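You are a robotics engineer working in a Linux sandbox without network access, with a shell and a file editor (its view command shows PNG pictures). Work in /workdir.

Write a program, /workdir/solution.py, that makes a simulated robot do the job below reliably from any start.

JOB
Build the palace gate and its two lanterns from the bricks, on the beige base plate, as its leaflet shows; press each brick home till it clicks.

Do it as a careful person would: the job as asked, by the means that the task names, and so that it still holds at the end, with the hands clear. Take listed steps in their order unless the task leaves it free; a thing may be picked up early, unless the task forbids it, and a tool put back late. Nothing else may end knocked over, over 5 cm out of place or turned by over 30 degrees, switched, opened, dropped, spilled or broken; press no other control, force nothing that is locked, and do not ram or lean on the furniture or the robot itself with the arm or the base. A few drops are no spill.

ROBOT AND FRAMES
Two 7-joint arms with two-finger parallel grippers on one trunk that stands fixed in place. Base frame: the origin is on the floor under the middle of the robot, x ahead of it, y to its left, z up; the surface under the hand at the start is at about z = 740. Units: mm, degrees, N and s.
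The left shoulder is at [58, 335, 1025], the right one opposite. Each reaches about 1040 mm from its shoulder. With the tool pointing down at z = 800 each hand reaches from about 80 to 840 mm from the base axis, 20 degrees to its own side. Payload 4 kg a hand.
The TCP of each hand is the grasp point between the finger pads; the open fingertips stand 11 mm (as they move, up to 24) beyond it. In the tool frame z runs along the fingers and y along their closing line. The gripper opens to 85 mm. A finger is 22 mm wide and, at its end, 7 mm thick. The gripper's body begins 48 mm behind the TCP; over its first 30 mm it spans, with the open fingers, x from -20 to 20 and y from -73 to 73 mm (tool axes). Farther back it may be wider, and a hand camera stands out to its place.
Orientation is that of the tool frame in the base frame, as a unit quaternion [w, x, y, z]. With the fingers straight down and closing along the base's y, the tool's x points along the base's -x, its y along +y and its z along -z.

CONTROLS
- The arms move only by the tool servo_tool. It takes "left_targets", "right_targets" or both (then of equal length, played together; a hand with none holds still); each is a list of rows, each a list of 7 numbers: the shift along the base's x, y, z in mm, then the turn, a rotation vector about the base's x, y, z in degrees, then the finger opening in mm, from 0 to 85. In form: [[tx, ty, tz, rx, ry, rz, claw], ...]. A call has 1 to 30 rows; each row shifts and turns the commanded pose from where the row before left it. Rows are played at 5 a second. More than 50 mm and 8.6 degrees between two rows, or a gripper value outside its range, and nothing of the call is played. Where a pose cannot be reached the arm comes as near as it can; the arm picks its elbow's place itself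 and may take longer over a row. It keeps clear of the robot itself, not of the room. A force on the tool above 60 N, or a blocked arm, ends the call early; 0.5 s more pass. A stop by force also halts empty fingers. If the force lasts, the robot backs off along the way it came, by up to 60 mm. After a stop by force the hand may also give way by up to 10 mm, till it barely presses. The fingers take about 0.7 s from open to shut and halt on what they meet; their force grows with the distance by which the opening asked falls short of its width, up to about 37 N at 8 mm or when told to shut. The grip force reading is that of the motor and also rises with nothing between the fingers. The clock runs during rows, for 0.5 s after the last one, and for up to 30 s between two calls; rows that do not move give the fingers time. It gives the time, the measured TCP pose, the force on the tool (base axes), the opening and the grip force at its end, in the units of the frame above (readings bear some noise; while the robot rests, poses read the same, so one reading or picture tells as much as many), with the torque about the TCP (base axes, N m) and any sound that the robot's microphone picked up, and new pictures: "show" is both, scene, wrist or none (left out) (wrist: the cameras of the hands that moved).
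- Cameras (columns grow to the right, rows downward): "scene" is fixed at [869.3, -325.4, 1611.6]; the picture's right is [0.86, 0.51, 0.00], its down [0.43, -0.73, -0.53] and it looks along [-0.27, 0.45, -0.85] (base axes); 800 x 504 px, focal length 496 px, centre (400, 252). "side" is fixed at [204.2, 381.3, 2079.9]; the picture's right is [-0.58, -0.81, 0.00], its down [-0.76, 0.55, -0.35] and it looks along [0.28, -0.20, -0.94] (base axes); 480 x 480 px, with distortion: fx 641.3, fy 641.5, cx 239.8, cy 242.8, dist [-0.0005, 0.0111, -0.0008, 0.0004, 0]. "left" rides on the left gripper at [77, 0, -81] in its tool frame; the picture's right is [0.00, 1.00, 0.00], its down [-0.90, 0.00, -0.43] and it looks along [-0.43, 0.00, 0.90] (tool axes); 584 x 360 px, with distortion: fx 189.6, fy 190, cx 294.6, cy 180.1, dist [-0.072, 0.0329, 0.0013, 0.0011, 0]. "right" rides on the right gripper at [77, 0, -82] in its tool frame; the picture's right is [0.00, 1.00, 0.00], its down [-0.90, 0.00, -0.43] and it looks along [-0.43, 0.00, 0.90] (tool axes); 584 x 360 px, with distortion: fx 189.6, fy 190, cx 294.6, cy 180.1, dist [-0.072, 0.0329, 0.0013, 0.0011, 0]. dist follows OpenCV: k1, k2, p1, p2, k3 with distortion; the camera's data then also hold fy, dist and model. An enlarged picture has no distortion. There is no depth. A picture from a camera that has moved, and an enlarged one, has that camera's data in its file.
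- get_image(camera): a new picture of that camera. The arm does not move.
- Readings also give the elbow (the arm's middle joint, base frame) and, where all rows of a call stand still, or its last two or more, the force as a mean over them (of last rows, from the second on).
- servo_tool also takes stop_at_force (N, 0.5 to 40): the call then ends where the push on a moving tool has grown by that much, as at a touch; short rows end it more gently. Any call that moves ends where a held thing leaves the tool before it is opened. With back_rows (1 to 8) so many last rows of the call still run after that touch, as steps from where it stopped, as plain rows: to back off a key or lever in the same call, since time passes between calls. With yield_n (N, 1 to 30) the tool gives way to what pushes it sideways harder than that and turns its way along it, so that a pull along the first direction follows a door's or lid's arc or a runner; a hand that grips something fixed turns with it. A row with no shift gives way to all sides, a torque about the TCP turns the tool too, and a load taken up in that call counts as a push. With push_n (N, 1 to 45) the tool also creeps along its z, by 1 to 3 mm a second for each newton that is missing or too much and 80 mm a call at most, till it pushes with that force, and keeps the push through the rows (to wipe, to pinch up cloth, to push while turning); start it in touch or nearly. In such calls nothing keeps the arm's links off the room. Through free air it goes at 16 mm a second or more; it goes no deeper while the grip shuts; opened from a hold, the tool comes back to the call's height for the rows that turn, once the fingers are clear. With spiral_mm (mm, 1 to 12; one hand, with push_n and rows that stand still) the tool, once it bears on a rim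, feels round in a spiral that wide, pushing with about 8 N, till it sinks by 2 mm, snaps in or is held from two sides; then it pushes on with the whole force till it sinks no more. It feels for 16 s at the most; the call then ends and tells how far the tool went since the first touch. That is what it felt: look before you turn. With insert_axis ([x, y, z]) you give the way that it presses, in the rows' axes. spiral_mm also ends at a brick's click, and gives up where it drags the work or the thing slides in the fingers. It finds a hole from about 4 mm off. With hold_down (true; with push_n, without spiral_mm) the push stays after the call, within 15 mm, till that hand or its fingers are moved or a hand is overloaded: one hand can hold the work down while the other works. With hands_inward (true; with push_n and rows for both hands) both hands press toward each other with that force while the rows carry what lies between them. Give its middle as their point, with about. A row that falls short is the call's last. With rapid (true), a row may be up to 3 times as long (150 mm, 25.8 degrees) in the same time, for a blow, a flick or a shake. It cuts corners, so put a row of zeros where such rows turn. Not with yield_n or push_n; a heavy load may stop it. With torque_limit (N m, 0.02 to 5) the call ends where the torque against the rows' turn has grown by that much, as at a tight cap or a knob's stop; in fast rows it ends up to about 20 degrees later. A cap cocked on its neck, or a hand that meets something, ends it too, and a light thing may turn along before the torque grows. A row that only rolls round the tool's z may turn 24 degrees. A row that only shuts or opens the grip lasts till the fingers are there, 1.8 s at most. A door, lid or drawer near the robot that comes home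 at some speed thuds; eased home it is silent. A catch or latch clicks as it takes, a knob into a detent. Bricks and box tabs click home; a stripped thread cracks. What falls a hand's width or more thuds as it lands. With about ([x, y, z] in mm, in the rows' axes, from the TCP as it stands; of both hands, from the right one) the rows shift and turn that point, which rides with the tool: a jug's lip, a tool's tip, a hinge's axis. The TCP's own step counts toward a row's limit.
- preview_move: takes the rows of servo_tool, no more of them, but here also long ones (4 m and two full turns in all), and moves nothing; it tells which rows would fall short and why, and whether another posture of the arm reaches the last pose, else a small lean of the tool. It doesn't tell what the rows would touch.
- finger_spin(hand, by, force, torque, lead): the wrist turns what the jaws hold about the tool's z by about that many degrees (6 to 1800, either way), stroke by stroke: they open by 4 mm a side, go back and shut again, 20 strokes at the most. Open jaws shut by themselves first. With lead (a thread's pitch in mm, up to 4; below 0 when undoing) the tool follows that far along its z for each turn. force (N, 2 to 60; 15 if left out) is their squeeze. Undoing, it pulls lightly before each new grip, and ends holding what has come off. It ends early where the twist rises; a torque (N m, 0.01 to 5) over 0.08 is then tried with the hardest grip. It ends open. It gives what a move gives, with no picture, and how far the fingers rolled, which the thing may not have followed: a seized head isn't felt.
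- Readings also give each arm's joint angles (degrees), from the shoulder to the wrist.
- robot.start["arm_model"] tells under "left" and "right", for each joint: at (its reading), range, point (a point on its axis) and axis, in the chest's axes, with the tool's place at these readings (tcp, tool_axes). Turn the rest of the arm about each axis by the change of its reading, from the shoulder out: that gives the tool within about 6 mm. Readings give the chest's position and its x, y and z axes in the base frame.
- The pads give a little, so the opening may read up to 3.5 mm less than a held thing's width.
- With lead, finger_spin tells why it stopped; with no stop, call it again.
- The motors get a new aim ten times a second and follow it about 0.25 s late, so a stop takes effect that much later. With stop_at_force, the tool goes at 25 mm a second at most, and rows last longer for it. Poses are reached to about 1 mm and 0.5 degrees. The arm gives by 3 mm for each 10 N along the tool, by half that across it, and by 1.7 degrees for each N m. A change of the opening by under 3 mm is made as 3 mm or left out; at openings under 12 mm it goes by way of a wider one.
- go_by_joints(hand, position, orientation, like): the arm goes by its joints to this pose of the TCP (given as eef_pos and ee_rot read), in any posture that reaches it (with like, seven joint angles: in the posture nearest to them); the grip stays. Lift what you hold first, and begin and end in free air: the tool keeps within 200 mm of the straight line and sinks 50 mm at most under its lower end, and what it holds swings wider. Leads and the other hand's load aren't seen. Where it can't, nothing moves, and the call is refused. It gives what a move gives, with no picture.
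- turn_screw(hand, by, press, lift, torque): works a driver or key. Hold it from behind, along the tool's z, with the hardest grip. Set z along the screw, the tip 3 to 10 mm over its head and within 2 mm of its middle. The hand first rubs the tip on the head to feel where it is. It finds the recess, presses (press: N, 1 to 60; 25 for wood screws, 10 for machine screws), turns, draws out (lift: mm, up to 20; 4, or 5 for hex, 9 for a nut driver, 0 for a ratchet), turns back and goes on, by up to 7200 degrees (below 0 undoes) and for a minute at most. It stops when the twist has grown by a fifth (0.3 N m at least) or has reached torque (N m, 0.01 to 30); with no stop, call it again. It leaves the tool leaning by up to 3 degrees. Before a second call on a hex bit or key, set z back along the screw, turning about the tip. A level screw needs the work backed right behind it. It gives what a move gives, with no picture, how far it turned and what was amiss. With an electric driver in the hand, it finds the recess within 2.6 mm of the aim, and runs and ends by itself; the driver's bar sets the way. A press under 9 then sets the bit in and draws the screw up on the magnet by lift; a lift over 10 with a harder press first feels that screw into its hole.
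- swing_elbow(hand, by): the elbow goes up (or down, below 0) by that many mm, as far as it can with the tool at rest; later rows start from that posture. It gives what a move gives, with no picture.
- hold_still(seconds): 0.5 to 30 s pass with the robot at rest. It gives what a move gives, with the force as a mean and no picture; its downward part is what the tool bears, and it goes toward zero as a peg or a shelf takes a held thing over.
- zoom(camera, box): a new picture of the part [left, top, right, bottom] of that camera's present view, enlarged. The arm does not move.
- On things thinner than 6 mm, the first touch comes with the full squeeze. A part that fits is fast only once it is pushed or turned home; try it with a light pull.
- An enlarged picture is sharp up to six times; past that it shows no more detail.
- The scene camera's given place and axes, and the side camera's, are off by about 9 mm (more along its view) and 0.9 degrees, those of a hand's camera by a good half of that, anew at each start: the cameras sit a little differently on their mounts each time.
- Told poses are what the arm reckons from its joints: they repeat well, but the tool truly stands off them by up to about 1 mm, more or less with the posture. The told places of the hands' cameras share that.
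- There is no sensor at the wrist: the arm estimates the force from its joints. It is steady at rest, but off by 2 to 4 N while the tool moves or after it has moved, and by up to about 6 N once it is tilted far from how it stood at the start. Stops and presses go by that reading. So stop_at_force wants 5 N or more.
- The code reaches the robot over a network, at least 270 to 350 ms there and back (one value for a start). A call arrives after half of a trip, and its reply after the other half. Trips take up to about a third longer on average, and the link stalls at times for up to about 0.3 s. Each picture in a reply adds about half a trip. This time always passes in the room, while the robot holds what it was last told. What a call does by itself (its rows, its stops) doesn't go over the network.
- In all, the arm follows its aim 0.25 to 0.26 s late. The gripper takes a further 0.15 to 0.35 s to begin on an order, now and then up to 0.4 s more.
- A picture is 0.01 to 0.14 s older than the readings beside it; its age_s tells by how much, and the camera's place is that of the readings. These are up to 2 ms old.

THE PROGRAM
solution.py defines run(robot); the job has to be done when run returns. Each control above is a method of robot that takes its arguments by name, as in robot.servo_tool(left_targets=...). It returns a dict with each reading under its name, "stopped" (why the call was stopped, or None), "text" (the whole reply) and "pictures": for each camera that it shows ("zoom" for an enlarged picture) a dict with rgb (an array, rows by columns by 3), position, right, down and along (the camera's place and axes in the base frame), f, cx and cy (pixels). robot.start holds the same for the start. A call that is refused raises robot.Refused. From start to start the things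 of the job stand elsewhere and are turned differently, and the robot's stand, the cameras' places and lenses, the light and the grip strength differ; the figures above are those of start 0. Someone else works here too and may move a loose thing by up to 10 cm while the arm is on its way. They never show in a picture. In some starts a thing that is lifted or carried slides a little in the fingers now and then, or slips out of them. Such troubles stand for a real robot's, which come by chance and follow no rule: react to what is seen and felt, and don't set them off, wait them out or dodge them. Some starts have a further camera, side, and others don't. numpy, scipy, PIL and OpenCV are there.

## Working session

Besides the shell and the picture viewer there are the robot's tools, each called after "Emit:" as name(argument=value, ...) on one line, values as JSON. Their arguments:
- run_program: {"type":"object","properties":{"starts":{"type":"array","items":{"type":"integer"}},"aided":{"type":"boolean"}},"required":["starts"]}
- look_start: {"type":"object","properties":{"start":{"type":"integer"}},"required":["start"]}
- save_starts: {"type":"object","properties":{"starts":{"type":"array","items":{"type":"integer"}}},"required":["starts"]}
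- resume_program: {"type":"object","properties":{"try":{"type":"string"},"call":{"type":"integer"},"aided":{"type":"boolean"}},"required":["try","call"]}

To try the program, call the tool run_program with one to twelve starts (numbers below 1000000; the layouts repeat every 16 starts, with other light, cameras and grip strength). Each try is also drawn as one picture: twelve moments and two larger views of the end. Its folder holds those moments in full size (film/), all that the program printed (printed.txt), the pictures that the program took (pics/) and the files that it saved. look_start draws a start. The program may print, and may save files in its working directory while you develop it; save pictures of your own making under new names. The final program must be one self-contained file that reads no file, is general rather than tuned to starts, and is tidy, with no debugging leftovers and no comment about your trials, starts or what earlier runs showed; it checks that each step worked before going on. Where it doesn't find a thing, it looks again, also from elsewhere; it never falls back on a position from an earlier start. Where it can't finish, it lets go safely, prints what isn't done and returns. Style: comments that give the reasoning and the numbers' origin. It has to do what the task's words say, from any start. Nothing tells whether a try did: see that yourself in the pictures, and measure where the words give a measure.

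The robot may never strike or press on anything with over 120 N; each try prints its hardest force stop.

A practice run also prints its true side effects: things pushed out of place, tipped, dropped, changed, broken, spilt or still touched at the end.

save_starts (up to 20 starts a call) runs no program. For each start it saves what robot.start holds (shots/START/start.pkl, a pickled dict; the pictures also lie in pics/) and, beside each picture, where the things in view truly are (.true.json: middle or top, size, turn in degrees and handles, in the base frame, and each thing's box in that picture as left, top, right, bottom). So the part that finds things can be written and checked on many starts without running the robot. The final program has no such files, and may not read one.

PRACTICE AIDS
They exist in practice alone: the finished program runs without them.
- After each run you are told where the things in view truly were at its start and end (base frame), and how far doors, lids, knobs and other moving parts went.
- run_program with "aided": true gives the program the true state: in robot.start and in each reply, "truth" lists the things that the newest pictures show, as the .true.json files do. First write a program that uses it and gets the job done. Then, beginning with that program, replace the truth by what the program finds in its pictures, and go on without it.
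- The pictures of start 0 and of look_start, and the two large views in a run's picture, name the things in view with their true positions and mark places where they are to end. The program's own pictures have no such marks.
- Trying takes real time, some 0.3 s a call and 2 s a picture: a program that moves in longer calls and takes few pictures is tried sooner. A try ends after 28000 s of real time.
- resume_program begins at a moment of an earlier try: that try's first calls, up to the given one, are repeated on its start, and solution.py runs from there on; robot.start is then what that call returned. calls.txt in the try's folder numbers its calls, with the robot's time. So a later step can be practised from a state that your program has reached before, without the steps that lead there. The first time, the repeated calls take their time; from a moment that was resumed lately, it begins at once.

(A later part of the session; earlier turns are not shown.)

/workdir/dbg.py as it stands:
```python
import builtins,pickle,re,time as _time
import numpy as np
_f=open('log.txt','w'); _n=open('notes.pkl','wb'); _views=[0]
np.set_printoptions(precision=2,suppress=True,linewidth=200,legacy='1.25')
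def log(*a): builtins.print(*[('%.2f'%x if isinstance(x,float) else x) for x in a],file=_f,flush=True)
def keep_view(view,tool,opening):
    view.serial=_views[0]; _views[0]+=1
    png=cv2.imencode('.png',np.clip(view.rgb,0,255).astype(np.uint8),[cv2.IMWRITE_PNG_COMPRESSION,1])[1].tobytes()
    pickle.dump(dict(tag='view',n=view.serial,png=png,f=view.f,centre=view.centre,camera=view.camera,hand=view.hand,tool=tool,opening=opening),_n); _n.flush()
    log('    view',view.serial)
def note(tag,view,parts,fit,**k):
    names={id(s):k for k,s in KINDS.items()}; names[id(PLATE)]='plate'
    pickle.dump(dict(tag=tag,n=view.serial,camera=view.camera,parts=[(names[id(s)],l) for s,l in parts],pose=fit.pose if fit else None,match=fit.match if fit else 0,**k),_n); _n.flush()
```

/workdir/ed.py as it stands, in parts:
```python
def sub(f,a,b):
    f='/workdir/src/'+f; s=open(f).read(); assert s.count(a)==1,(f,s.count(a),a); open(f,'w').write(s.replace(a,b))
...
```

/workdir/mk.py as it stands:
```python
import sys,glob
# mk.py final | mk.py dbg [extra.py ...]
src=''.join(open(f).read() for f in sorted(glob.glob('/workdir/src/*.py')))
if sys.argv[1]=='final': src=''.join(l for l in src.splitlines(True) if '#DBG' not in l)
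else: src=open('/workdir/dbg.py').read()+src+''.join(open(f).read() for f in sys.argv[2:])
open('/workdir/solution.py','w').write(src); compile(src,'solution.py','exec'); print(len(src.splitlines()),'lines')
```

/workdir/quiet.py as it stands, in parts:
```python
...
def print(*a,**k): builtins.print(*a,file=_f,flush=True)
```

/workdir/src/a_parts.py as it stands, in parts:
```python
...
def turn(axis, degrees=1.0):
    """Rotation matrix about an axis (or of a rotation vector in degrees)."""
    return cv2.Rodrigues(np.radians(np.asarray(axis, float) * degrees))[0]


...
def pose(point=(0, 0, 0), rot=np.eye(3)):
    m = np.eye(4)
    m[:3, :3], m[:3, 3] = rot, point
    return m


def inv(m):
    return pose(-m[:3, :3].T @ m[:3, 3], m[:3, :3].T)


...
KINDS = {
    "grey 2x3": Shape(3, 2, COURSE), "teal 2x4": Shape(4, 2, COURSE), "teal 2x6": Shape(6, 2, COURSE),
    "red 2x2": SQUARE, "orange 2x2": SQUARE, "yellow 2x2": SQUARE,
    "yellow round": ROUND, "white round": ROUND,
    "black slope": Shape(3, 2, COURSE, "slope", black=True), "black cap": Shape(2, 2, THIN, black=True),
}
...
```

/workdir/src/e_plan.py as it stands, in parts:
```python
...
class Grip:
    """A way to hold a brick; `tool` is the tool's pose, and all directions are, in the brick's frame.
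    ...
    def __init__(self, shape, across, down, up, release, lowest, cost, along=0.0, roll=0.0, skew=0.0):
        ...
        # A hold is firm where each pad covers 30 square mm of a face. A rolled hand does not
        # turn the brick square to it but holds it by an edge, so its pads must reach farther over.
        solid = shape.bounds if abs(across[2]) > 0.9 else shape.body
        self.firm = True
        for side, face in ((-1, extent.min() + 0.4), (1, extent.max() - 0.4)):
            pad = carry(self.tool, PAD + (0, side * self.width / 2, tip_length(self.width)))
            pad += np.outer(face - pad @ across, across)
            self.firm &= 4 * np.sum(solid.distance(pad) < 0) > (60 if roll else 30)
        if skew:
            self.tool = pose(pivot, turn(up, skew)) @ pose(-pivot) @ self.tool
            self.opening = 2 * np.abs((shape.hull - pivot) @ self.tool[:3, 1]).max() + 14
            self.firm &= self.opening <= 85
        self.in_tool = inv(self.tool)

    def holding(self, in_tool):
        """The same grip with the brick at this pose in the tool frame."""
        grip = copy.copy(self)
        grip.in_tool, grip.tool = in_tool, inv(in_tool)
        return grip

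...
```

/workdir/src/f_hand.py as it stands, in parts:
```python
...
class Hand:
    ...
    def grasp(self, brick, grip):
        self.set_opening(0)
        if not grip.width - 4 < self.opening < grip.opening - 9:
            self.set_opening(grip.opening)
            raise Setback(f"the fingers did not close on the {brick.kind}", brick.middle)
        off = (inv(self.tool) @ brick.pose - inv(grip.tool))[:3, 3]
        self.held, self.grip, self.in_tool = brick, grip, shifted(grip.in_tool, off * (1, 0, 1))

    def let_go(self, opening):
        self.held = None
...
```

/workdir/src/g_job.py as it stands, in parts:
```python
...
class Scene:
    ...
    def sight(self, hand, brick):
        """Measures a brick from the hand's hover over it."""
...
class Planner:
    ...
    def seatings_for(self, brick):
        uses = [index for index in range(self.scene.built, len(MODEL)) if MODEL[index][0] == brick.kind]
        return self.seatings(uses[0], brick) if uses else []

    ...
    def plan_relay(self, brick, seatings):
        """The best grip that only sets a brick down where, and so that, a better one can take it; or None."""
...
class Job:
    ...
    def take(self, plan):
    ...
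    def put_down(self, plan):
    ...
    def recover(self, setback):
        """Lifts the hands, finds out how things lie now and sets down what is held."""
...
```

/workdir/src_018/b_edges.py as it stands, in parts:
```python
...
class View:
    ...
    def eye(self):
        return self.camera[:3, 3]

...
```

```bash
cd /workdir; cat > exp_skew.py <<'E'

_fg = fetching_grips
_init = Grip.__init__
def init(self, shape, across, down, up, release, lowest, cost, along=0.0, roll=0.0, skew=0.0):
    _init(self, shape, across, down, up, release, lowest, cost, along, roll, skew); self.tag = (abs(roll), abs(skew))
Grip.__init__ = init
WANT = [None]
def fetching_grips(shape, up, standing):
    return [g for g in _fg(shape, up, standing) if WANT[0] is None or g.tag == WANT[0]]
def build(self):
    scene, planner = self.scene, self.planner
    tests = [("red 2x2", (0, 15)), ("red 2x2", (0, 30)), ("orange 2x2", (0, 45)), ("grey 2x3", (0, 30)), ("black slope", (0, 30)), ("teal 2x4", (0, 15)), ("black cap", (0, 30)),
             ("yellow 2x2", (16, 0)), ("grey 2x3", (24, 0)), ("black slope", (8, 0))]
    done = []
    for kind, tag in tests:
        try:
            WANT[0] = tag
            plan = None
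            for brick in scene.bricks:
                if brick.kind == kind and brick not in done and not plan:
                    plan = planner.plan_relay(brick, planner.seatings_for(brick))
            WANT[0] = None
            log("TEST", kind, tag, bool(plan))
            if not plan: continue
            done.append(plan.brick)
            self.take(plan)
            log("TEST took", plan.hand.opening, plan.grip.width, plan.grip.opening)
            self.put_down(plan)
            scene.sight(plan.hand, plan.brick)
        except Setback as s:
            log("SETBACK", s)
            try: self.recover(s)
            except Setback as s: log("SETBACK2", s)
Job.build = build
E
python3 mk.py dbg exp_skew.py
```

```text
2253 lines
```

Emit:
run_program(starts=[13,14])

```text
start 13: the program ran to its end; ended at 404 s after 213 calls; force stops 0; side effects: none; picture: runs/019_start13/film.png
truly, at the start (base frame, mm): beige base plate middle [559.0, 64.0, 745.0], turned -62.0 degrees; grey two-by-three brick middle [506.0, -148.0, 752.0], turned -70.0 degrees; grey two-by-three brick middle [786.0, 403.0, 752.0], turned -58.0 degrees; red two-by-two brick middle [422.0, -90.0, 752.0], turned -105.0 degrees; red two-by-two brick middle [544.0, -87.0, 752.0], turned -79.0 degrees; teal two-by-six brick middle [644.0, 456.0, 752.0], turned 87.0 degrees; black two-by-three sloped brick middle [736.0, -80.0, 752.0], turned 124.0 degrees; yellow two-by-two brick middle [654.0, -97.0, 752.0], turned -76.0 degrees; black two-by-three sloped brick middle [702.0, 206.0, 752.0], turned 97.0 degrees; red two-by-two brick middle [494.0, 307.0, 752.0], turned 98.0 degrees; red two-by-two brick middle [639.0, -153.0, 752.0], turned -107.0 degrees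; teal two-by-four brick middle [464.0, 391.0, 752.0], turned -112.0 degrees; black two-by-three sloped brick middle [388.0, 182.0, 752.0], turned 17.0 degrees; black two-by-three sloped brick middle [443.0, 248.0, 752.0], turned -18.0 degrees; yellow round brick middle [717.0, 73.0, 752.0], turned 114.0 degrees; white round brick middle [516.0, 215.0, 752.0], turned -119.0 degrees
truly, at the end (base frame, mm): beige base plate middle [559.0, 64.0, 745.0], turned -62.0 degrees; grey two-by-three brick middle [515.0, -164.0, 752.0], turned -90.0 degrees; grey two-by-three brick middle [786.0, 403.0, 752.0], turned -58.0 degrees; red two-by-two brick middle [422.0, -90.0, 752.0], turned -105.0 degrees; red two-by-two brick middle [578.0, -101.0, 752.0], turned -120.0 degrees; teal two-by-six brick middle [644.0, 456.0, 752.0], turned 87.0 degrees; black two-by-three sloped brick middle [736.0, -80.0, 752.0], turned 124.0 degrees; yellow two-by-two brick middle [471.0, -15.0, 752.0], turned -60.0 degrees; black two-by-three sloped brick middle [702.0, 206.0, 752.0], turned 97.0 degrees; red two-by-two brick middle [520.0, 315.0, 752.0], turned 136.0 degrees; red two-by-two brick middle [639.0, -153.0, 752.0], turned -107.0 degrees; teal two-by-four brick middle [535.0, 424.0, 752.0], turned -134.0 degrees; black two-by-three sloped brick middle [421.0, 172.0, 752.0], turned 9.0 degrees; black two-by-three sloped brick middle [431.0, 254.0, 752.0], turned -30.0 degrees; yellow round brick middle [717.0, 73.0, 752.0], turned 114.0 degrees; white round brick middle [516.0, 215.0, 752.0], turned -119.0 degrees
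0 of 20 bricks are home.

start 14: the program ran to its end; ended at 415 s after 221 calls; force stops 0; side effects: none; picture: runs/019_start14/film.png
truly, at the start (base frame, mm): beige base plate middle [525.0, 148.0, 745.0], turned 0.0 degrees; grey two-by-three brick middle [617.0, -182.0, 752.0], turned 0.0 degrees; grey two-by-three brick middle [619.0, 470.0, 752.0], turned -66.0 degrees; red two-by-two brick middle [505.0, -22.0, 752.0], turned -102.0 degrees; red two-by-two brick middle [529.0, -87.0, 752.0], turned -106.0 degrees; teal two-by-six brick middle [697.0, 420.0, 752.0], turned 77.0 degrees; black two-by-three sloped brick middle [435.0, 19.0, 752.0], turned 68.0 degrees; yellow two-by-two brick middle [395.0, -76.0, 752.0], turned -120.0 degrees; black two-by-three sloped brick middle [338.0, 32.0, 752.0], turned 148.0 degrees; red two-by-two brick middle [444.0, 385.0, 752.0], turned 53.0 degrees; red two-by-two brick middle [497.0, -208.0, 752.0], turned -87.0 degrees; teal two-by-four brick middle [464.0, 304.0, 752.0], turned -71.0 degrees; black two-by-three sloped brick middle [513.0, 463.0, 752.0], turned 159.0 degrees; black two-by-three sloped brick middle [350.0, 244.0, 752.0], turned 137.0 degrees; yellow round brick middle [549.0, -335.0, 752.0], turned 94.0 degrees; white round brick middle [420.0, 483.0, 752.0], turned 126.0 degrees
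truly, at the end (base frame, mm): beige base plate middle [525.0, 148.0, 745.0], turned 0.0 degrees; grey two-by-three brick middle [575.0, -228.0, 752.0], turned 31.0 degrees; grey two-by-three brick middle [619.0, 470.0, 752.0], turned -66.0 degrees; red two-by-two brick middle [576.0, -52.0, 752.0], turned -107.0 degrees; red two-by-two brick middle [562.0, -124.0, 752.0], turned 80.0 degrees; teal two-by-six brick middle [697.0, 420.0, 752.0], turned 77.0 degrees; black two-by-three sloped brick middle [430.0, 7.0, 752.0], turned 60.0 degrees; yellow two-by-two brick middle [513.0, 8.0, 752.0], turned -90.0 degrees; black two-by-three sloped brick middle [338.0, 32.0, 752.0], turned 148.0 degrees; red two-by-two brick middle [452.0, 405.0, 752.0], turned 61.0 degrees; red two-by-two brick middle [497.0, -208.0, 752.0], turned -87.0 degrees; teal two-by-four brick middle [450.0, 302.0, 752.0], turned -44.0 degrees; black two-by-three sloped brick middle [513.0, 463.0, 752.0], turned 159.0 degrees; black two-by-three sloped brick middle [356.0, 239.0, 752.0], turned 151.0 degrees; yellow round brick middle [549.0, -335.0, 752.0], turned 94.0 degrees; white round brick middle [420.0, 483.0, 752.0], turned 126.0 degrees
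0 of 20 bricks are home.
```

```bash
cd /workdir; for s in 13 14; do echo == $s; grep -E "^(TEST|held|SETBACK|sight)" runs/019_start$s/log.txt | cut -c1-140; done
```

```text
== 13
TEST red 2x2 (0, 15) True
sight red 2x2 ('0.88', array([-0.03, -0.21,  0.  ]), array([ 0.  ,  0.  , -0.06]))
held 0.19 [-9.74 -1.69 24.53] d [-9.21 -1.69 -1.78] [ 0.04 -3.9  -0.02]
TEST took 31.70 31.74 52.87
held 0.20 [ 5.52 -2.04 24.95] d [ 6.05 -2.04 -1.36] [0.02 3.41 0.06]
sight red 2x2 ('0.86', array([ 3.78, -4.3 ,  0.  ]), array([ 0.  , -0.  , 15.45]))
TEST red 2x2 (0, 30) True
sight red 2x2 ('0.86', array([-2.11,  2.32,  0.  ]), array([ 0.  ,  0.  , -0.07]))
held 0.78 [ 0.74  0.84 26.28] d [-0.05  0.84  0.18] [-0.06 -0.27  0.51]
TEST took 43.10 31.74 57.36
held 0.74 [ 1.44  0.77 25.68] d [ 0.7  -0.07 -0.6 ] [-0.14  0.04 -0.03]
sight red 2x2 ('0.85', array([-0.29,  0.47,  0.  ]), array([ 0.  ,  0.  , -0.08]))
TEST orange 2x2 (0, 45) True
sight orange 2x2 ('0.85', array([ 0.72, -0.32,  0.  ]), array([ 0.  ,  0.  , -0.04]))
held 0.76 [-0.43  0.92 26.52] d [-0.2   0.92  0.32] [-0.17 -0.23 -0.01]
TEST took 44.90 31.74 58.89
held 0.74 [-0.51  1.05 26.32] d [-0.09  0.13 -0.2 ] [-0.13  0.05 -0.02]
sight orange 2x2 ('0.87', array([-0.17, -0.21,  0.  ]), array([ 0.  , -0.  ,  0.08]))
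TEST grey 2x3 (0, 30) True
sight grey 2x3 ('0.73', array([-1.65,  2.18,  0.  ]), array([ 0.  ,  0.  , -0.23]))
held 0.15 [ 1.91 -6.21 25.82] d [ 1.45 -6.21 -1.18] [-0.03  4.77 -0.09]
TEST took 31.70 31.74 65.36
held 0.16 [ 1.52 -6.67 25.14] d [ 1.06 -6.67 -1.86] [ 0.09  5.51 -0.  ]
sight grey 2x3 ('0.14', array([-6.63, -4.71, -0.  ]), array([ 0.  , -0.  , -2.77]))
SETBACK the grey 2x3 is not where it was
TEST black slope (0, 30) True
sight black slope ('0.76', array([-0.36, -0.81,  0.  ]), array([ 0.  ,  0.  , -0.03]))
held 0.16 [16.18 -8.54 27.47] d [ 8.89 -4.54  0.16] [ 0.01 -1.15 -0.03]
TEST took 34.30 31.74 73.36
held 0.20 [13.87 -9.58 30.12] d [ 6.58 -5.58  2.81] [ 0.05 -7.31 -0.01]
sight black slope ('0.33', array([11.03,  0.74, -0.  ]), array([  0.  ,  -0.  , -15.66]))
SETBACK the black slope is not where it was
TEST teal 2x4 (0, 15) True
sight teal 2x4 ('0.68', array([-0.11, -0.79,  0.  ]), array([ 0.  ,  0.  , -0.17]))
held 0.05 [-27.44  47.37  30.05] d [-27.64  47.37   4.35] [ 0.02  1.48 -0.19]
TEST took 31.70 31.74 61.16
held 0.13 [ 1.57  5.93 22.42] d [ 1.37  5.93 -3.28] [ 0.   -0.8  -0.05]
sight teal 2x4 ('0.69', array([-1.58, -0.97,  0.  ]), array([ -0.  ,  -0.  , -14.27]))
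TEST black cap (0, 30) True
sight black cap ('0.77', array([ 0.14, -0.21,  0.  ]), array([0.  , 0.  , 0.05]))
held 0.82 [-0.07  2.74 24.19] d [-0.03  2.74 -0.41] [ 0.19  0.23 -1.98]
TEST took 42.90 31.74 57.36
held 0.81 [-1.16  2.31 24.84] d [-1.09 -0.43  0.65] [-0.33 -0.35 -0.28]
sight black cap ('0.80', array([-5.7,  4. ,  0. ]), array([-0.  ,  0.  ,  0.46]))
TEST yellow 2x2 (16, 0) True
sight yellow 2x2 ('0.87', array([ 0.44, -0.14,  0.  ]), array([ 0.  ,  0.  , -0.05]))
held 0.79 [ 0.15  1.93 34.23] d [-0.61 -3.14  1.32] [-0.15 -0.72  0.18]
TEST took 33.20 31.74 47.74
held 0.78 [ 1.11  2.   33.42] d [ 0.96  0.07 -0.81] [-0.22 -0.3   0.17]
sight yellow 2x2 ('0.87', array([-0.39, -0.12,  0.  ]), array([-0.  , -0.  , -0.04]))
TEST grey 2x3 (24, 0) False
TEST black slope (8, 0) True
sight black slope ('0.89', array([-0.51, -0.63,  0.  ]), array([ 0.  ,  0.  , -0.01]))
held 0.77 [ 8.78  1.22 28.06] d [ 0.65 -0.6  -0.1 ] [ 0.25  0.01 -0.24]
TEST took 32.80 31.74 47.74
held 0.79 [ 8.43  1.31 27.94] d [-0.34  0.09 -0.12] [ 0.21 -0.24  0.02]
sight black slope ('0.87', array([-0.85, -1.69,  0.  ]), array([-0.  ,  0.  , -0.15]))
== 14
TEST red 2x2 (0, 15) True
sight red 2x2 ('0.91', array([-1.77,  1.99,  0.  ]), array([ 0.  ,  0.  , -0.03]))
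held 0.20 [ 5.18  3.22 30.46] d [5.12 3.22 3.16] [-0.03  8.32  0.  ]
TEST took 31.70 31.74 52.87
held 0.20 [ 5.01  3.25 30.19] d [4.95 3.25 2.89] [-0.01  5.01  0.02]
sight red 2x2 ('0.34', array([-6.64, 10.69, -0.  ]), array([  0.  ,  -0.  , -17.36]))
SETBACK the red 2x2 is not where it was
TEST red 2x2 (0, 30) True
sight red 2x2 ('0.91', array([-0.19, -0.34,  0.  ]), array([ 0.  ,  0.  , -0.31]))
held 0.80 [ 0.46  0.05 26.42] d [-0.27  0.05  0.23] [ 0.08 -0.06 -0.48]
TEST took 42.90 31.74 57.36
held 0.80 [ 0.45  0.72 26.4 ] d [-0.01  0.68 -0.02] [ 0.02 -0.19  0.08]
sight red 2x2 ('0.89', array([ 0.84, -0.1 ,  0.  ]), array([-0.  ,  0.  ,  0.14]))
TEST orange 2x2 (0, 45) True
sight orange 2x2 ('0.88', array([ 0.27, -0.19,  0.  ]), array([0.  , 0.  , 0.15]))
held 0.77 [-0.38  0.25 26.59] d [-0.72  0.25  0.4 ] [ 0.07 -0.42  0.07]
TEST took 44.70 31.74 58.89
held 0.78 [-0.13  0.72 26.  ] d [ 0.25  0.48 -0.59] [-0.12  0.05 -0.2 ]
sight orange 2x2 ('0.88', array([ 0.29, -0.68,  0.  ]), array([-0. ,  0. ,  0.1]))
TEST grey 2x3 (0, 30) True
sight grey 2x3 ('0.67', array([-0.45,  0.49,  0.  ]), array([ 0.  ,  0.  , -0.04]))
held 0.15 [-3.82 -5.73 28.66] d [-3.49 -5.73  1.86] [-0.03  8.13  0.1 ]
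TEST took 31.70 31.74 65.36
held 0.15 [-5.23 -5.96 30.18] d [-4.9  -5.96  3.38] [-0.04  7.66  0.02]
sight grey 2x3 ('0.13', array([ 1.59, -3.16,  0.  ]), array([-0.  , -0.  ,  6.22]))
SETBACK the grey 2x3 is not where it was
TEST black slope (0, 30) True
sight black slope ('0.69', array([ 0.28, -1.02,  0.  ]), array([ 0.  ,  0.  , -0.01]))
held 0.23 [-9.95 -7.72 26.  ] d [-3.75 -3.72 -1.17] [-0.03  0.47 -0.03]
TEST took 32.00 31.74 73.36
held 0.24 [-10.25  -7.2   26.15] d [-4.05 -3.2  -1.02] [ 0.01  0.54 -0.09]
sight black slope ('0.18', array([-5.56,  6.81, -0.  ]), array([0. , 0. , 9.5]))
SETBACK the black slope is not where it was
TEST teal 2x4 (0, 15) True
sight teal 2x4 ('0.85', array([ 0.38, -0.74,  0.  ]), array([ 0.  ,  0.  , -0.01]))
held 0.13 [-19.06 -28.61  32.71] d [-19.4  -28.61   5.41] [-0.01 -4.35  0.53]
TEST took 32.00 31.74 61.16
held 0.16 [-1.56 -7.59 26.62] d [-1.9  -7.59 -0.68] [ 0.03 -2.9   0.06]
sight teal 2x4 ('0.88', array([-2.45,  2.23,  0.  ]), array([ 0.  ,  0.  , 15.36]))
TEST black cap (0, 30) True
sight black cap ('0.78', array([-0.38,  0.26,  0.  ]), array([ 0.  ,  0.  , -0.02]))
held 0.82 [ 0.35  1.75 24.63] d [-0.13  1.75  0.22] [-0.05 -0.09 -1.14]
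TEST took 42.90 31.74 57.36
held 0.83 [-0.29  2.07 23.91] d [-0.63  0.32 -0.71] [-0.27 -0.53 -0.3 ]
sight black cap ('0.77', array([0.43, 0.4 , 0.  ]), array([-0.  ,  0.  , -0.47]))
TEST yellow 2x2 (16, 0) True
sight yellow 2x2 ('0.90', array([0.16, 0.78, 0.  ]), array([0.  , 0.  , 0.28]))
held 0.84 [-0.07 -5.39 33.84] d [-0.4  -0.32 -0.04] [ 0.1  -0.48  0.12]
TEST took 33.30 31.74 47.74
held 0.84 [ 1.13 -5.25 33.87] d [1.2  0.14 0.03] [0.09 0.08 0.13]
sight yellow 2x2 ('0.88', array([0.03, 0.07, 0.  ]), array([-0.  ,  0.  ,  0.42]))
TEST grey 2x3 (24, 0) False
TEST black slope (8, 0) True
sight black slope ('0.77', array([-0.19,  0.6 ,  0.  ]), array([ 0.  ,  0.  , -0.17]))
held 0.81 [-9.52 -2.73 27.63] d [-1.13 -0.91 -0.24] [-0.4  -0.43 -1.17]
TEST took 32.80 31.74 47.74
held 0.82 [-9.74 -2.99 27.07] d [-0.21 -0.26 -0.56] [-0.1  -0.05 -0.04]
sight black slope ('0.80', array([-0.02, -0.39,  0.  ]), array([-0.  , -0.  ,  0.23]))
```

```bash
cd /workdir; cat > /tmp/e.py <<'E'
from ed import *
sub('e_plan.py','''        if skew:
            self.tool = pose(pivot, turn(up, skew)) @ pose(-pivot) @ self.tool
''','''        twist = pose(pivot, turn(up, skew)) @ pose(-pivot)
        self.squaring = inv(self.tool) @ twist @ self.tool      # the brick's turn if the fingers undo the skew
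        if skew:
            self.tool = twist @ self.tool
''')
sub('f_hand.py','''        off = (inv(self.tool) @ brick.pose - inv(grip.tool))[:3, 3]
''','''        off = (inv(self.tool) @ brick.pose - inv(grip.tool))[:3, 3]
        if self.opening < grip.width + 3:       # the pads lie on its faces, not on two corners
            grip = grip.holding(grip.squaring @ grip.in_tool)
''')
E
./py /tmp/e.py; cat > /tmp/c.py <<'E'
from lib import *
g0=Grip(KINDS['black slope'],Y,-Z,Z,Z,1.2,0); g1=Grip(KINDS['black slope'],Y,-Z,Z,Z,1.2,0,0,0,30)
print(np.abs(g1.squaring@g1.in_tool-g0.in_tool).max(), np.abs(g0.squaring-np.eye(4)).max())
E
./py /tmp/c.py; sed -i 's/^COUNT, PROB = .*/COUNT, PROB = 20, 0.25/' exp_loop.py; python3 mk.py dbg exp_loop.py; cp -r src src_020
```

```text
5.94966725733498e-17 0.0
2248 lines
```

Emit:
run_program(starts=[0,1,2,3,5,7,9,11,12,15])

```text
start 0: the program ran to its end; ended at 1744 s after 855 calls; force stops 0; side effects: none; picture: runs/020_start0/film.png
truly, at the start (base frame, mm): beige base plate middle [576.0, 76.0, 745.0], turned 169.0 degrees; grey two-by-three brick middle [501.0, -57.0, 752.0], turned 68.0 degrees; grey two-by-three brick middle [749.0, 281.0, 752.0], turned 160.0 degrees; red two-by-two brick middle [428.0, -36.0, 752.0], turned -76.0 degrees; red two-by-two brick middle [604.0, -92.0, 752.0], turned -91.0 degrees; teal two-by-six brick middle [760.0, 439.0, 752.0], turned 83.0 degrees; black two-by-three sloped brick middle [768.0, 39.0, 752.0], turned -94.0 degrees; yellow two-by-two brick middle [662.0, -97.0, 752.0], turned -74.0 degrees; black two-by-three sloped brick middle [447.0, 40.0, 752.0], turned 78.0 degrees; red two-by-two brick middle [435.0, 297.0, 752.0], turned 77.0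 degrees; red two-by-two brick middle [686.0, -240.0, 752.0], turned -106.0 degrees; teal two-by-four brick middle [513.0, 393.0, 752.0], turned -52.0 degrees; black two-by-three sloped brick middle [584.0, 410.0, 752.0], turned 98.0 degrees; black two-by-three sloped brick middle [678.0, 500.0, 752.0], turned 5.0 degrees; yellow round brick middle [643.0, -156.0, 752.0], turned -91.0 degrees; white round brick middle [517.0, 268.0, 752.0], turned 72.0 degrees
truly, at the end (base frame, mm): beige base plate middle [574.0, 75.0, 745.0], turned 169.0 degrees; grey two-by-three brick middle [541.0, 113.0, 758.0], turned 169.0 degrees; grey two-by-three brick middle [619.0, 99.0, 758.0], turned 169.0 degrees; red two-by-two brick middle [549.0, 112.0, 777.0], turned 79.0 degrees; red two-by-two brick middle [612.0, 100.0, 777.0], turned -101.0 degrees; teal two-by-six brick middle [580.0, 106.0, 797.0], turned 169.0 degrees; black two-by-three sloped brick middle [556.0, 110.0, 873.0], turned 169.0 degrees; yellow two-by-two brick middle [580.0, 106.0, 816.0], turned -11.0 degrees; black two-by-three sloped brick middle [541.0, 113.0, 816.0], turned 169.0 degrees; red two-by-two brick middle [564.0, 109.0, 835.0], turned 79.0 degrees; red two-by-two brick middle [596.0, 103.0, 835.0], turned -101.0 degrees; teal two-by-four brick middle [580.0, 106.0, 854.0], turned -11.0 degrees; black two-by-three sloped brick middle [619.0, 99.0, 816.0], turned -10.0 degrees; black two-by-three sloped brick middle [604.0, 101.0, 873.0], turned -11.0 degrees; yellow round brick middle [580.0, 106.0, 893.0], turned -11.0 degrees; white round brick middle [628.0, 16.0, 758.0], turned 169.0 degrees
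20 of 20 bricks are home.

start 1: the program ran to its end; ended at 1621 s after 831 calls; force stops 0; side effects: none; picture: runs/020_start1/film.png
truly, at the start (base frame, mm): beige base plate middle [696.0, -33.0, 745.0], turned 157.0 degrees; grey two-by-three brick middle [451.0, -25.0, 752.0], turned 55.0 degrees; grey two-by-three brick middle [673.0, 123.0, 752.0], turned 127.0 degrees; red two-by-two brick middle [488.0, -154.0, 752.0], turned -100.0 degrees; red two-by-two brick middle [537.0, -41.0, 752.0], turned -51.0 degrees; teal two-by-six brick middle [675.0, 417.0, 752.0], turned 110.0 degrees; black two-by-three sloped brick middle [791.0, -211.0, 752.0], turned 97.0 degrees; yellow two-by-two brick middle [564.0, -209.0, 752.0], turned -62.0 degrees; black two-by-three sloped brick middle [759.0, 368.0, 752.0], turned 50.0 degrees; red two-by-two brick middle [561.0, 331.0, 752.0], turned 87.0 degrees; red two-by-two brick middle [662.0, -188.0, 752.0], turned -103.0 degrees; teal two-by-four brick middle [533.0, 193.0, 752.0], turned -92.0 degrees; black two-by-three sloped brick middle [750.0, 192.0, 752.0], turned 71.0 degrees; black two-by-three sloped brick middle [605.0, 113.0, 752.0], turned 96.0 degrees; yellow round brick middle [597.0, -292.0, 752.0], turned -135.0 degrees; white round brick middle [783.0, 268.0, 752.0], turned 151.0 degrees
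truly, at the end (base frame, mm): beige base plate middle [696.0, -32.0, 745.0], turned 158.0 degrees; grey two-by-three brick middle [745.0, -17.0, 758.0], turned 158.0 degrees; grey two-by-three brick middle [671.0, 13.0, 758.0], turned 158.0 degrees; red two-by-two brick middle [738.0, -14.0, 777.0], turned -111.0 degrees; red two-by-two brick middle [678.0, 10.0, 777.0], turned -21.0 degrees; teal two-by-six brick middle [708.0, -2.0, 797.0], turned -21.0 degrees; black two-by-three sloped brick middle [730.0, -11.0, 874.0], turned -21.0 degrees; yellow two-by-two brick middle [708.0, -2.0, 816.0], turned -21.0 degrees; black two-by-three sloped brick middle [685.0, 7.0, 873.0], turned 159.0 degrees; red two-by-two brick middle [693.0, 4.0, 835.0], turned 69.0 degrees; red two-by-two brick middle [723.0, -8.0, 835.0], turned -111.0 degrees; teal two-by-four brick middle [708.0, -2.0, 854.0], turned 158.0 degrees; black two-by-three sloped brick middle [745.0, -17.0, 816.0], turned -22.0 degrees; black two-by-three sloped brick middle [671.0, 13.0, 816.0], turned 159.0 degrees; yellow round brick middle [708.0, -2.0, 893.0], turned -111.0 degrees; white round brick middle [738.0, -100.0, 758.0], turned -111.0 degrees
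solution.py:340: RuntimeWarning: Mean of empty slice.
  share = keep.mean()
  ret = ret.dtype.type(ret / rcount)
20 of 20 bricks are home.

start 2: the program ran to its end; ended at 1609 s after 823 calls; force stops 0; side effects: none; picture: runs/020_start2/film.png
truly, at the start (base frame, mm): beige base plate middle [605.0, 16.0, 745.0], turned 79.0 degrees; grey two-by-three brick middle [461.0, -56.0, 752.0], turned 158.0 degrees; grey two-by-three brick middle [438.0, 336.0, 752.0], turned 41.0 degrees; red two-by-two brick middle [546.0, -145.0, 752.0], turned -108.0 degrees; red two-by-two brick middle [651.0, -116.0, 752.0], turned -127.0 degrees; teal two-by-six brick middle [751.0, 252.0, 752.0], turned 96.0 degrees; black two-by-three sloped brick middle [499.0, -311.0, 752.0], turned -138.0 degrees; yellow two-by-two brick middle [667.0, -252.0, 752.0], turned -116.0 degrees; black two-by-three sloped brick middle [449.0, 87.0, 752.0], turned 150.0 degrees; red two-by-two brick middle [456.0, 237.0, 752.0], turned 95.0 degrees; red two-by-two brick middle [438.0, -156.0, 752.0], turned -67.0 degrees; teal two-by-four brick middle [561.0, 262.0, 752.0], turned -124.0 degrees; black two-by-three sloped brick middle [525.0, 181.0, 752.0], turned -30.0 degrees; black two-by-three sloped brick middle [708.0, 156.0, 752.0], turned 43.0 degrees; yellow round brick middle [773.0, -82.0, 752.0], turned 1.0 degrees; white round brick middle [736.0, 410.0, 752.0], turned -65.0 degrees
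truly, at the end (base frame, mm): beige base plate middle [605.0, 18.0, 745.0], turned 77.0 degrees; grey two-by-three brick middle [566.0, -14.0, 758.0], turned 77.0 degrees; grey two-by-three brick middle [583.0, 64.0, 758.0], turned 77.0 degrees; red two-by-two brick middle [581.0, 56.0, 777.0], turned -13.0 degrees; red two-by-two brick middle [567.0, -6.0, 777.0], turned -103.0 degrees; teal two-by-six brick middle [574.0, 25.0, 797.0], turned 77.0 degrees; black two-by-three sloped brick middle [580.0, 48.0, 873.0], turned 77.0 degrees; yellow two-by-two brick middle [574.0, 25.0, 816.0], turned -103.0 degrees; black two-by-three sloped brick middle [583.0, 64.0, 816.0], turned 77.0 degrees; red two-by-two brick middle [578.0, 41.0, 835.0], turned 77.0 degrees; red two-by-two brick middle [571.0, 9.0, 835.0], turned -13.0 degrees; teal two-by-four brick middle [574.0, 25.0, 854.0], turned -103.0 degrees; black two-by-three sloped brick middle [566.0, -14.0, 816.0], turned -103.0 degrees; black two-by-three sloped brick middle [569.0, 2.0, 874.0], turned -103.0 degrees; yellow round brick middle [574.0, 25.0, 893.0], turned -13.0 degrees; white round brick middle [638.0, -55.0, 758.0], turned 77.0 degrees
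20 of 20 bricks are home.

start 3: the program ran to its end; ended at 1138 s after 604 calls; force stops 0; side effects: none; picture: runs/020_start3/film.png
truly, at the start (base frame, mm): beige base plate middle [527.0, 78.0, 745.0], turned 103.0 degrees; grey two-by-three brick middle [479.0, -53.0, 752.0], turned 176.0 degrees; grey two-by-three brick middle [782.0, 397.0, 752.0], turned -129.0 degrees; red two-by-two brick middle [412.0, -73.0, 752.0], turned -85.0 degrees; red two-by-two brick middle [557.0, -138.0, 752.0], turned -96.0 degrees; teal two-by-six brick middle [521.0, 416.0, 752.0], turned 74.0 degrees; black two-by-three sloped brick middle [659.0, -78.0, 752.0], turned -178.0 degrees; yellow two-by-two brick middle [461.0, -160.0, 752.0], turned -110.0 degrees; black two-by-three sloped brick middle [444.0, 356.0, 752.0], turned 98.0 degrees; red two-by-two brick middle [389.0, 255.0, 752.0], turned 72.0 degrees; red two-by-two brick middle [590.0, -200.0, 752.0], turned -89.0 degrees; teal two-by-four brick middle [466.0, 280.0, 752.0], turned -77.0 degrees; black two-by-three sloped brick middle [400.0, 162.0, 752.0], turned -64.0 degrees; black two-by-three sloped brick middle [677.0, 298.0, 752.0], turned -93.0 degrees; yellow round brick middle [667.0, 75.0, 752.0], turned -96.0 degrees; white round brick middle [317.0, 352.0, 752.0], turned -30.0 degrees
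truly, at the end (base frame, mm): beige base plate middle [529.0, 80.0, 745.0], turned 99.0 degrees; grey two-by-three brick middle [504.0, 35.0, 758.0], turned -81.0 degrees; grey two-by-three brick middle [491.0, 114.0, 758.0], turned -81.0 degrees; red two-by-two brick middle [503.0, 43.0, 777.0], turned -81.0 degrees; red two-by-two brick middle [500.0, 59.0, 835.0], turned -81.0 degrees; teal two-by-six brick middle [497.0, 75.0, 796.0], turned 99.0 degrees; black two-by-three sloped brick middle [493.0, 99.0, 873.0], turned 99.0 degrees; yellow two-by-two brick middle [497.0, 75.0, 816.0], turned -81.0 degrees; black two-by-three sloped brick middle [491.0, 114.0, 816.0], turned 99.0 degrees; red two-by-two brick middle [492.0, 106.0, 777.0], turned 9.0 degrees; red two-by-two brick middle [495.0, 91.0, 835.0], turned -81.0 degrees; teal two-by-four brick middle [497.0, 75.0, 854.0], turned -81.0 degrees; black two-by-three sloped brick middle [504.0, 35.0, 816.0], turned -81.0 degrees; black two-by-three sloped brick middle [501.0, 51.0, 873.0], turned -81.0 degrees; yellow round brick middle [497.0, 75.0, 893.0], turned -81.0 degrees; white round brick middle [566.0, 151.0, 758.0], turned 9.0 degrees
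20 of 20 bricks are home.

start 5: the program ran to its end; ended at 1450 s after 775 calls; force stops 0; side effects: none; picture: runs/020_start5/film.png
truly, at the start (base frame, mm): beige base plate middle [636.0, 105.0, 745.0], turned 71.0 degrees; grey two-by-three brick middle [430.0, -135.0, 752.0], turned -120.0 degrees; grey two-by-three brick middle [560.0, 369.0, 752.0], turned -141.0 degrees; red two-by-two brick middle [591.0, -36.0, 752.0], turned -113.0 degrees; red two-by-two brick middle [672.0, -50.0, 752.0], turned -86.0 degrees; teal two-by-six brick middle [696.0, 446.0, 752.0], turned 108.0 degrees; black two-by-three sloped brick middle [508.0, -54.0, 752.0], turned -105.0 degrees; yellow two-by-two brick middle [699.0, -158.0, 752.0], turned -53.0 degrees; black two-by-three sloped brick middle [436.0, 319.0, 752.0], turned 3.0 degrees; red two-by-two brick middle [487.0, 257.0, 752.0], turned 69.0 degrees; red two-by-two brick middle [497.0, -118.0, 752.0], turned -107.0 degrees; teal two-by-four brick middle [627.0, 365.0, 752.0], turned -88.0 degrees; black two-by-three sloped brick middle [791.0, 90.0, 752.0], turned -155.0 degrees; black two-by-three sloped brick middle [769.0, 421.0, 752.0], turned -8.0 degrees; yellow round brick middle [506.0, 13.0, 752.0], turned 129.0 degrees; white round brick middle [738.0, 272.0, 752.0], turned -44.0 degrees
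truly, at the end (base frame, mm): beige base plate middle [638.0, 109.0, 745.0], turned 69.0 degrees; grey two-by-three brick middle [594.0, 83.0, 758.0], turned -111.0 degrees; grey two-by-three brick middle [623.0, 158.0, 758.0], turned -111.0 degrees; red two-by-two brick middle [597.0, 91.0, 777.0], turned -111.0 degrees; red two-by-two brick middle [614.0, 135.0, 835.0], turned 159.0 degrees; teal two-by-six brick middle [608.0, 120.0, 797.0], turned 69.0 degrees; black two-by-three sloped brick middle [594.0, 83.0, 816.0], turned -111.0 degrees; yellow two-by-two brick middle [608.0, 120.0, 816.0], turned -21.0 degrees; black two-by-three sloped brick middle [623.0, 158.0, 816.0], turned 69.0 degrees; red two-by-two brick middle [620.0, 150.0, 777.0], turned 69.0 degrees; red two-by-two brick middle [602.0, 105.0, 835.0], turned -111.0 degrees; teal two-by-four brick middle [608.0, 120.0, 854.0], turned -111.0 degrees; black two-by-three sloped brick middle [617.0, 143.0, 873.0], turned 69.0 degrees; black two-by-three sloped brick middle [600.0, 98.0, 873.0], turned -111.0 degrees; yellow round brick middle [608.0, 120.0, 893.0], turned 159.0 degrees; white round brick middle [659.0, 32.0, 758.0], turned -21.0 degrees
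Not finished: there is no way to bring a black cap to its place. Still to do: black cap.
19 of 20 bricks are home.

start 7: the program ran to its end; ended at 2505 s after 1284 calls; force stops 0; side effects: palace on the floor; picture: runs/020_start7/film.png
truly, at the start (base frame, mm): beige base plate middle [661.0, -18.0, 745.0], turned 11.0 degrees; grey two-by-three brick middle [497.0, 78.0, 752.0], turned -161.0 degrees; grey two-by-three brick middle [474.0, 341.0, 752.0], turned 122.0 degrees; red two-by-two brick middle [563.0, -167.0, 752.0], turned -112.0 degrees; red two-by-two brick middle [534.0, -94.0, 752.0], turned -91.0 degrees; teal two-by-six brick middle [770.0, 289.0, 752.0], turned 81.0 degrees; black two-by-three sloped brick middle [439.0, -28.0, 752.0], turned 83.0 degrees; yellow two-by-two brick middle [648.0, -135.0, 752.0], turned -55.0 degrees; black two-by-three sloped brick middle [594.0, 442.0, 752.0], turned -83.0 degrees; red two-by-two brick middle [460.0, 266.0, 752.0], turned 86.0 degrees; red two-by-two brick middle [429.0, -232.0, 752.0], turned -72.0 degrees; teal two-by-four brick middle [624.0, 311.0, 752.0], turned -66.0 degrees; black two-by-three sloped brick middle [702.0, 171.0, 752.0], turned 22.0 degrees; black two-by-three sloped brick middle [435.0, 164.0, 752.0], turned 153.0 degrees; yellow round brick middle [551.0, 149.0, 752.0], turned -25.0 degrees; white round brick middle [528.0, 214.0, 752.0], turned 4.0 degrees
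truly, at the end (base frame, mm): beige base plate middle [668.0, -19.0, 745.0], turned 11.0 degrees; grey two-by-three brick middle [713.0, -43.0, 758.0], turned 11.0 degrees; grey two-by-three brick middle [635.0, -58.0, 758.0], turned 11.0 degrees; red two-by-two brick middle [643.0, -56.0, 777.0], turned -79.0 degrees; red two-by-two brick middle [706.0, -45.0, 777.0], turned -79.0 degrees; teal two-by-six brick middle [674.0, -51.0, 797.0], turned 11.0 degrees; black two-by-three sloped brick middle [713.0, -43.0, 816.0], turned 11.0 degrees; yellow two-by-two brick middle [674.0, -51.0, 816.0], turned 11.0 degrees; black two-by-three sloped brick middle [594.0, 442.0, 752.0], turned -83.0 degrees; red two-by-two brick middle [658.0, -54.0, 835.0], turned 101.0 degrees; red two-by-two brick middle [690.0, -48.0, 835.0], turned 11.0 degrees; teal two-by-four brick middle [328.0, -263.0, 16.0], turned -59.0 degrees; black two-by-three sloped brick middle [702.0, 171.0, 752.0], turned 22.0 degrees; black two-by-three sloped brick middle [635.0, -58.0, 816.0], turned -169.0 degrees; yellow round brick middle [551.0, 149.0, 752.0], turned -25.0 degrees; white round brick middle [528.0, 214.0, 752.0], turned 4.0 degrees
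Not finished: no loose teal 2x4 is in sight. Still to do: teal 2x4, black slope, black slope, yellow round, white round, white round, orange 2x2, orange 2x2, black cap, black cap.
10 of 20 bricks are home.

start 9: the program ran to its end; ended at 1467 s after 741 calls; force stops 0; side effects: none; picture: runs/020_start9/film.png
truly, at the start (base frame, mm): beige base plate middle [595.0, 90.0, 745.0], turned 0.0 degrees; grey two-by-three brick middle [597.0, -107.0, 752.0], turned -158.0 degrees; grey two-by-three brick middle [799.0, 258.0, 752.0], turned 111.0 degrees; red two-by-two brick middle [450.0, -119.0, 752.0], turned -86.0 degrees; red two-by-two brick middle [688.0, -152.0, 752.0], turned -94.0 degrees; teal two-by-six brick middle [694.0, 378.0, 752.0], turned 98.0 degrees; black two-by-three sloped brick middle [629.0, -30.0, 752.0], turned -176.0 degrees; yellow two-by-two brick middle [609.0, -284.0, 752.0], turned -87.0 degrees; black two-by-three sloped brick middle [443.0, 63.0, 752.0], turned -160.0 degrees; red two-by-two brick middle [453.0, 255.0, 752.0], turned 80.0 degrees; red two-by-two brick middle [616.0, -225.0, 752.0], turned -81.0 degrees; teal two-by-four brick middle [602.0, 358.0, 752.0], turned -92.0 degrees; black two-by-three sloped brick middle [509.0, -33.0, 752.0], turned 55.0 degrees; black two-by-three sloped brick middle [859.0, 416.0, 752.0], turned 88.0 degrees; yellow round brick middle [754.0, 72.0, 752.0], turned -141.0 degrees; white round brick middle [563.0, 455.0, 752.0], turned -46.0 degrees
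truly, at the end (base frame, mm): beige base plate middle [598.0, 90.0, 745.0], turned -1.0 degrees; grey two-by-three brick middle [559.0, 122.0, 758.0], turned 179.0 degrees; grey two-by-three brick middle [639.0, 121.0, 758.0], turned 179.0 degrees; red two-by-two brick middle [631.0, 121.0, 777.0], turned -1.0 degrees; red two-by-two brick middle [583.0, 122.0, 835.0], turned -91.0 degrees; teal two-by-six brick middle [599.0, 122.0, 797.0], turned 179.0 degrees; black two-by-three sloped brick middle [559.0, 122.0, 816.0], turned 179.0 degrees; yellow two-by-two brick middle [599.0, 122.0, 816.0], turned -1.0 degrees; black two-by-three sloped brick middle [575.0, 122.0, 873.0], turned 179.0 degrees; red two-by-two brick middle [567.0, 122.0, 777.0], turned 89.0 degrees; red two-by-two brick middle [615.0, 121.0, 835.0], turned -91.0 degrees; teal two-by-four brick middle [599.0, 122.0, 854.0], turned 179.0 degrees; black two-by-three sloped brick middle [639.0, 121.0, 816.0], turned -1.0 degrees; black two-by-three sloped brick middle [623.0, 121.0, 873.0], turned -1.0 degrees; yellow round brick middle [599.0, 122.0, 893.0], turned -91.0 degrees; white round brick middle [662.0, 41.0, 758.0], turned -90.0 degrees
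20 of 20 bricks are home.

start 11: the program ran to its end; ended at 1364 s after 748 calls; force stops 0; side effects: none; picture: runs/020_start11/film.png
truly, at the start (base frame, mm): beige base plate middle [639.0, -78.0, 745.0], turned -90.0 degrees; grey two-by-three brick middle [435.0, 84.0, 752.0], turned 85.0 degrees; grey two-by-three brick middle [752.0, 483.0, 752.0], turned -64.0 degrees; red two-by-two brick middle [486.0, 4.0, 752.0], turned -93.0 degrees; red two-by-two brick middle [509.0, -111.0, 752.0], turned -77.0 degrees; teal two-by-six brick middle [677.0, 388.0, 752.0], turned 79.0 degrees; black two-by-three sloped brick middle [358.0, -55.0, 752.0], turned 138.0 degrees; yellow two-by-two brick middle [586.0, -200.0, 752.0], turned -76.0 degrees; black two-by-three sloped brick middle [708.0, 282.0, 752.0], turned 130.0 degrees; red two-by-two brick middle [357.0, 329.0, 752.0], turned 75.0 degrees; red two-by-two brick middle [400.0, -119.0, 752.0], turned -104.0 degrees; teal two-by-four brick middle [473.0, 404.0, 752.0], turned -106.0 degrees; black two-by-three sloped brick middle [352.0, 118.0, 752.0], turned 121.0 degrees; black two-by-three sloped brick middle [419.0, 157.0, 752.0], turned 93.0 degrees; yellow round brick middle [326.0, -131.0, 752.0], turned 129.0 degrees; white round brick middle [595.0, 401.0, 752.0], turned 51.0 degrees
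truly, at the end (base frame, mm): beige base plate middle [634.0, -77.0, 745.0], turned -88.0 degrees; grey two-by-three brick middle [665.0, -36.0, 758.0], turned 92.0 degrees; grey two-by-three brick middle [668.0, -116.0, 758.0], turned -88.0 degrees; red two-by-two brick middle [665.0, -44.0, 777.0], turned -88.0 degrees; red two-by-two brick middle [668.0, -108.0, 777.0], turned -88.0 degrees; teal two-by-six brick middle [666.0, -76.0, 797.0], turned 92.0 degrees; black two-by-three sloped brick middle [668.0, -116.0, 816.0], turned -87.0 degrees; yellow two-by-two brick middle [666.0, -76.0, 816.0], turned -88.0 degrees; black two-by-three sloped brick middle [667.0, -100.0, 873.0], turned -88.0 degrees; red two-by-two brick middle [667.0, -92.0, 835.0], turned 92.0 degrees; red two-by-two brick middle [665.0, -60.0, 835.0], turned -88.0 degrees; teal two-by-four brick middle [666.0, -76.0, 854.0], turned 92.0 degrees; black two-by-three sloped brick middle [665.0, -52.0, 873.0], turned 92.0 degrees; black two-by-three sloped brick middle [664.0, -36.0, 816.0], turned 92.0 degrees; yellow round brick middle [666.0, -76.0, 893.0], turned -178.0 degrees; white round brick middle [589.0, -143.0, 758.0], turned 2.0 degrees
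20 of 20 bricks are home.

start 12: the program ran to its end; ended at 1296 s after 650 calls; force stops 0; side effects: none; picture: runs/020_start12/film.png
truly, at the start (base frame, mm): beige base plate middle [674.0, 26.0, 745.0], turned -95.0 degrees; grey two-by-three brick middle [549.0, 118.0, 752.0], turned -115.0 degrees; grey two-by-three brick middle [806.0, 390.0, 752.0], turned -94.0 degrees; red two-by-two brick middle [473.0, -188.0, 752.0], turned -76.0 degrees; red two-by-two brick middle [483.0, -122.0, 752.0], turned -111.0 degrees; teal two-by-six brick middle [639.0, 400.0, 752.0], turned 102.0 degrees; black two-by-three sloped brick middle [670.0, -241.0, 752.0], turned -98.0 degrees; yellow two-by-two brick middle [562.0, -146.0, 752.0], turned -102.0 degrees; black two-by-three sloped brick middle [521.0, 46.0, 752.0], turned -10.0 degrees; red two-by-two brick middle [467.0, 289.0, 752.0], turned 61.0 degrees; red two-by-two brick middle [566.0, -309.0, 752.0], turned -120.0 degrees; teal two-by-four brick middle [566.0, 309.0, 752.0], turned -88.0 degrees; black two-by-three sloped brick middle [469.0, -57.0, 752.0], turned 164.0 degrees; black two-by-three sloped brick middle [420.0, 102.0, 752.0], turned 95.0 degrees; yellow round brick middle [504.0, -281.0, 752.0], turned -55.0 degrees; white round brick middle [588.0, 223.0, 752.0], turned -98.0 degrees
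truly, at the end (base frame, mm): beige base plate middle [676.0, 27.0, 745.0], turned -97.0 degrees; grey two-by-three brick middle [640.0, -10.0, 758.0], turned -97.0 degrees; grey two-by-three brick middle [649.0, 70.0, 758.0], turned -97.0 degrees; red two-by-two brick middle [643.0, 14.0, 835.0], turned -7.0 degrees; red two-by-two brick middle [641.0, -2.0, 777.0], turned -97.0 degrees; teal two-by-six brick middle [644.0, 30.0, 797.0], turned -97.0 degrees; black two-by-three sloped brick middle [687.0, 3.0, 762.0], turned -105.0 degrees; yellow two-by-two brick middle [644.0, 30.0, 816.0], turned 83.0 degrees; black two-by-three sloped brick middle [640.0, -10.0, 816.0], turned -97.0 degrees; red two-by-two brick middle [648.0, 62.0, 777.0], turned 84.0 degrees; red two-by-two brick middle [646.0, 46.0, 835.0], turned 84.0 degrees; teal two-by-four brick middle [644.0, 30.0, 854.0], turned -96.0 degrees; black two-by-three sloped brick middle [642.0, 6.0, 873.0], turned -96.0 degrees; black two-by-three sloped brick middle [649.0, 70.0, 816.0], turned 83.0 degrees; yellow round brick middle [504.0, -281.0, 752.0], turned -55.0 degrees; white round brick middle [588.0, 223.0, 752.0], turned -98.0 degrees
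Not finished: there is no way to bring a black slope to its place. Still to do: black slope, yellow round, white round, white round, orange 2x2, orange 2x2, black cap, black cap.
12 of 20 bricks are home.

start 15: the program ran to its end; ended at 1587 s after 804 calls; force stops 0; side effects: none; picture: runs/020_start15/film.png
truly, at the start (base frame, mm): beige base plate middle [547.0, 4.0, 745.0], turned -138.0 degrees; grey two-by-three brick middle [554.0, -376.0, 752.0], turned -59.0 degrees; grey two-by-three brick middle [627.0, 313.0, 752.0], turned 88.0 degrees; red two-by-two brick middle [476.0, -147.0, 752.0], turned -94.0 degrees; red two-by-two brick middle [568.0, -157.0, 752.0], turned -75.0 degrees; teal two-by-six brick middle [623.0, 417.0, 752.0], turned 67.0 degrees; black two-by-three sloped brick middle [760.0, 10.0, 752.0], turned 150.0 degrees; yellow two-by-two brick middle [613.0, -211.0, 752.0], turned -89.0 degrees; black two-by-three sloped brick middle [712.0, 374.0, 752.0], turned 129.0 degrees; red two-by-two brick middle [636.0, 179.0, 752.0], turned 64.0 degrees; red two-by-two brick middle [605.0, -290.0, 752.0], turned -77.0 degrees; teal two-by-four brick middle [550.0, 291.0, 752.0], turned -85.0 degrees; black two-by-three sloped brick middle [766.0, 121.0, 752.0], turned 60.0 degrees; black two-by-three sloped brick middle [496.0, 162.0, 752.0], turned 115.0 degrees; yellow round brick middle [464.0, -296.0, 752.0], turned -110.0 degrees; white round brick middle [509.0, 394.0, 752.0], turned -69.0 degrees
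truly, at the end (base frame, mm): beige base plate middle [546.0, 1.0, 745.0], turned -140.0 degrees; grey two-by-three brick middle [556.0, 52.0, 758.0], turned 40.0 degrees; grey two-by-three brick middle [495.0, 0.0, 758.0], turned 40.0 degrees; red two-by-two brick middle [550.0, 47.0, 777.0], turned 40.0 degrees; red two-by-two brick middle [501.0, 5.0, 777.0], turned -50.0 degrees; teal two-by-six brick middle [525.0, 26.0, 797.0], turned 40.0 degrees; black two-by-three sloped brick middle [507.0, 11.0, 873.0], turned -140.0 degrees; yellow two-by-two brick middle [525.0, 26.0, 816.0], turned -50.0 degrees; black two-by-three sloped brick middle [556.0, 52.0, 816.0], turned 40.0 degrees; red two-by-two brick middle [513.0, 16.0, 835.0], turned 40.0 degrees; red two-by-two brick middle [538.0, 36.0, 835.0], turned -140.0 degrees; teal two-by-four brick middle [525.0, 26.0, 854.0], turned 40.0 degrees; black two-by-three sloped brick middle [544.0, 42.0, 873.0], turned 40.0 degrees; black two-by-three sloped brick middle [495.0, 0.0, 816.0], turned -140.0 degrees; yellow round brick middle [525.0, 26.0, 893.0], turned -140.0 degrees; white round brick middle [528.0, -76.0, 758.0], turned -140.0 degrees
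20 of 20 bricks are home.
```

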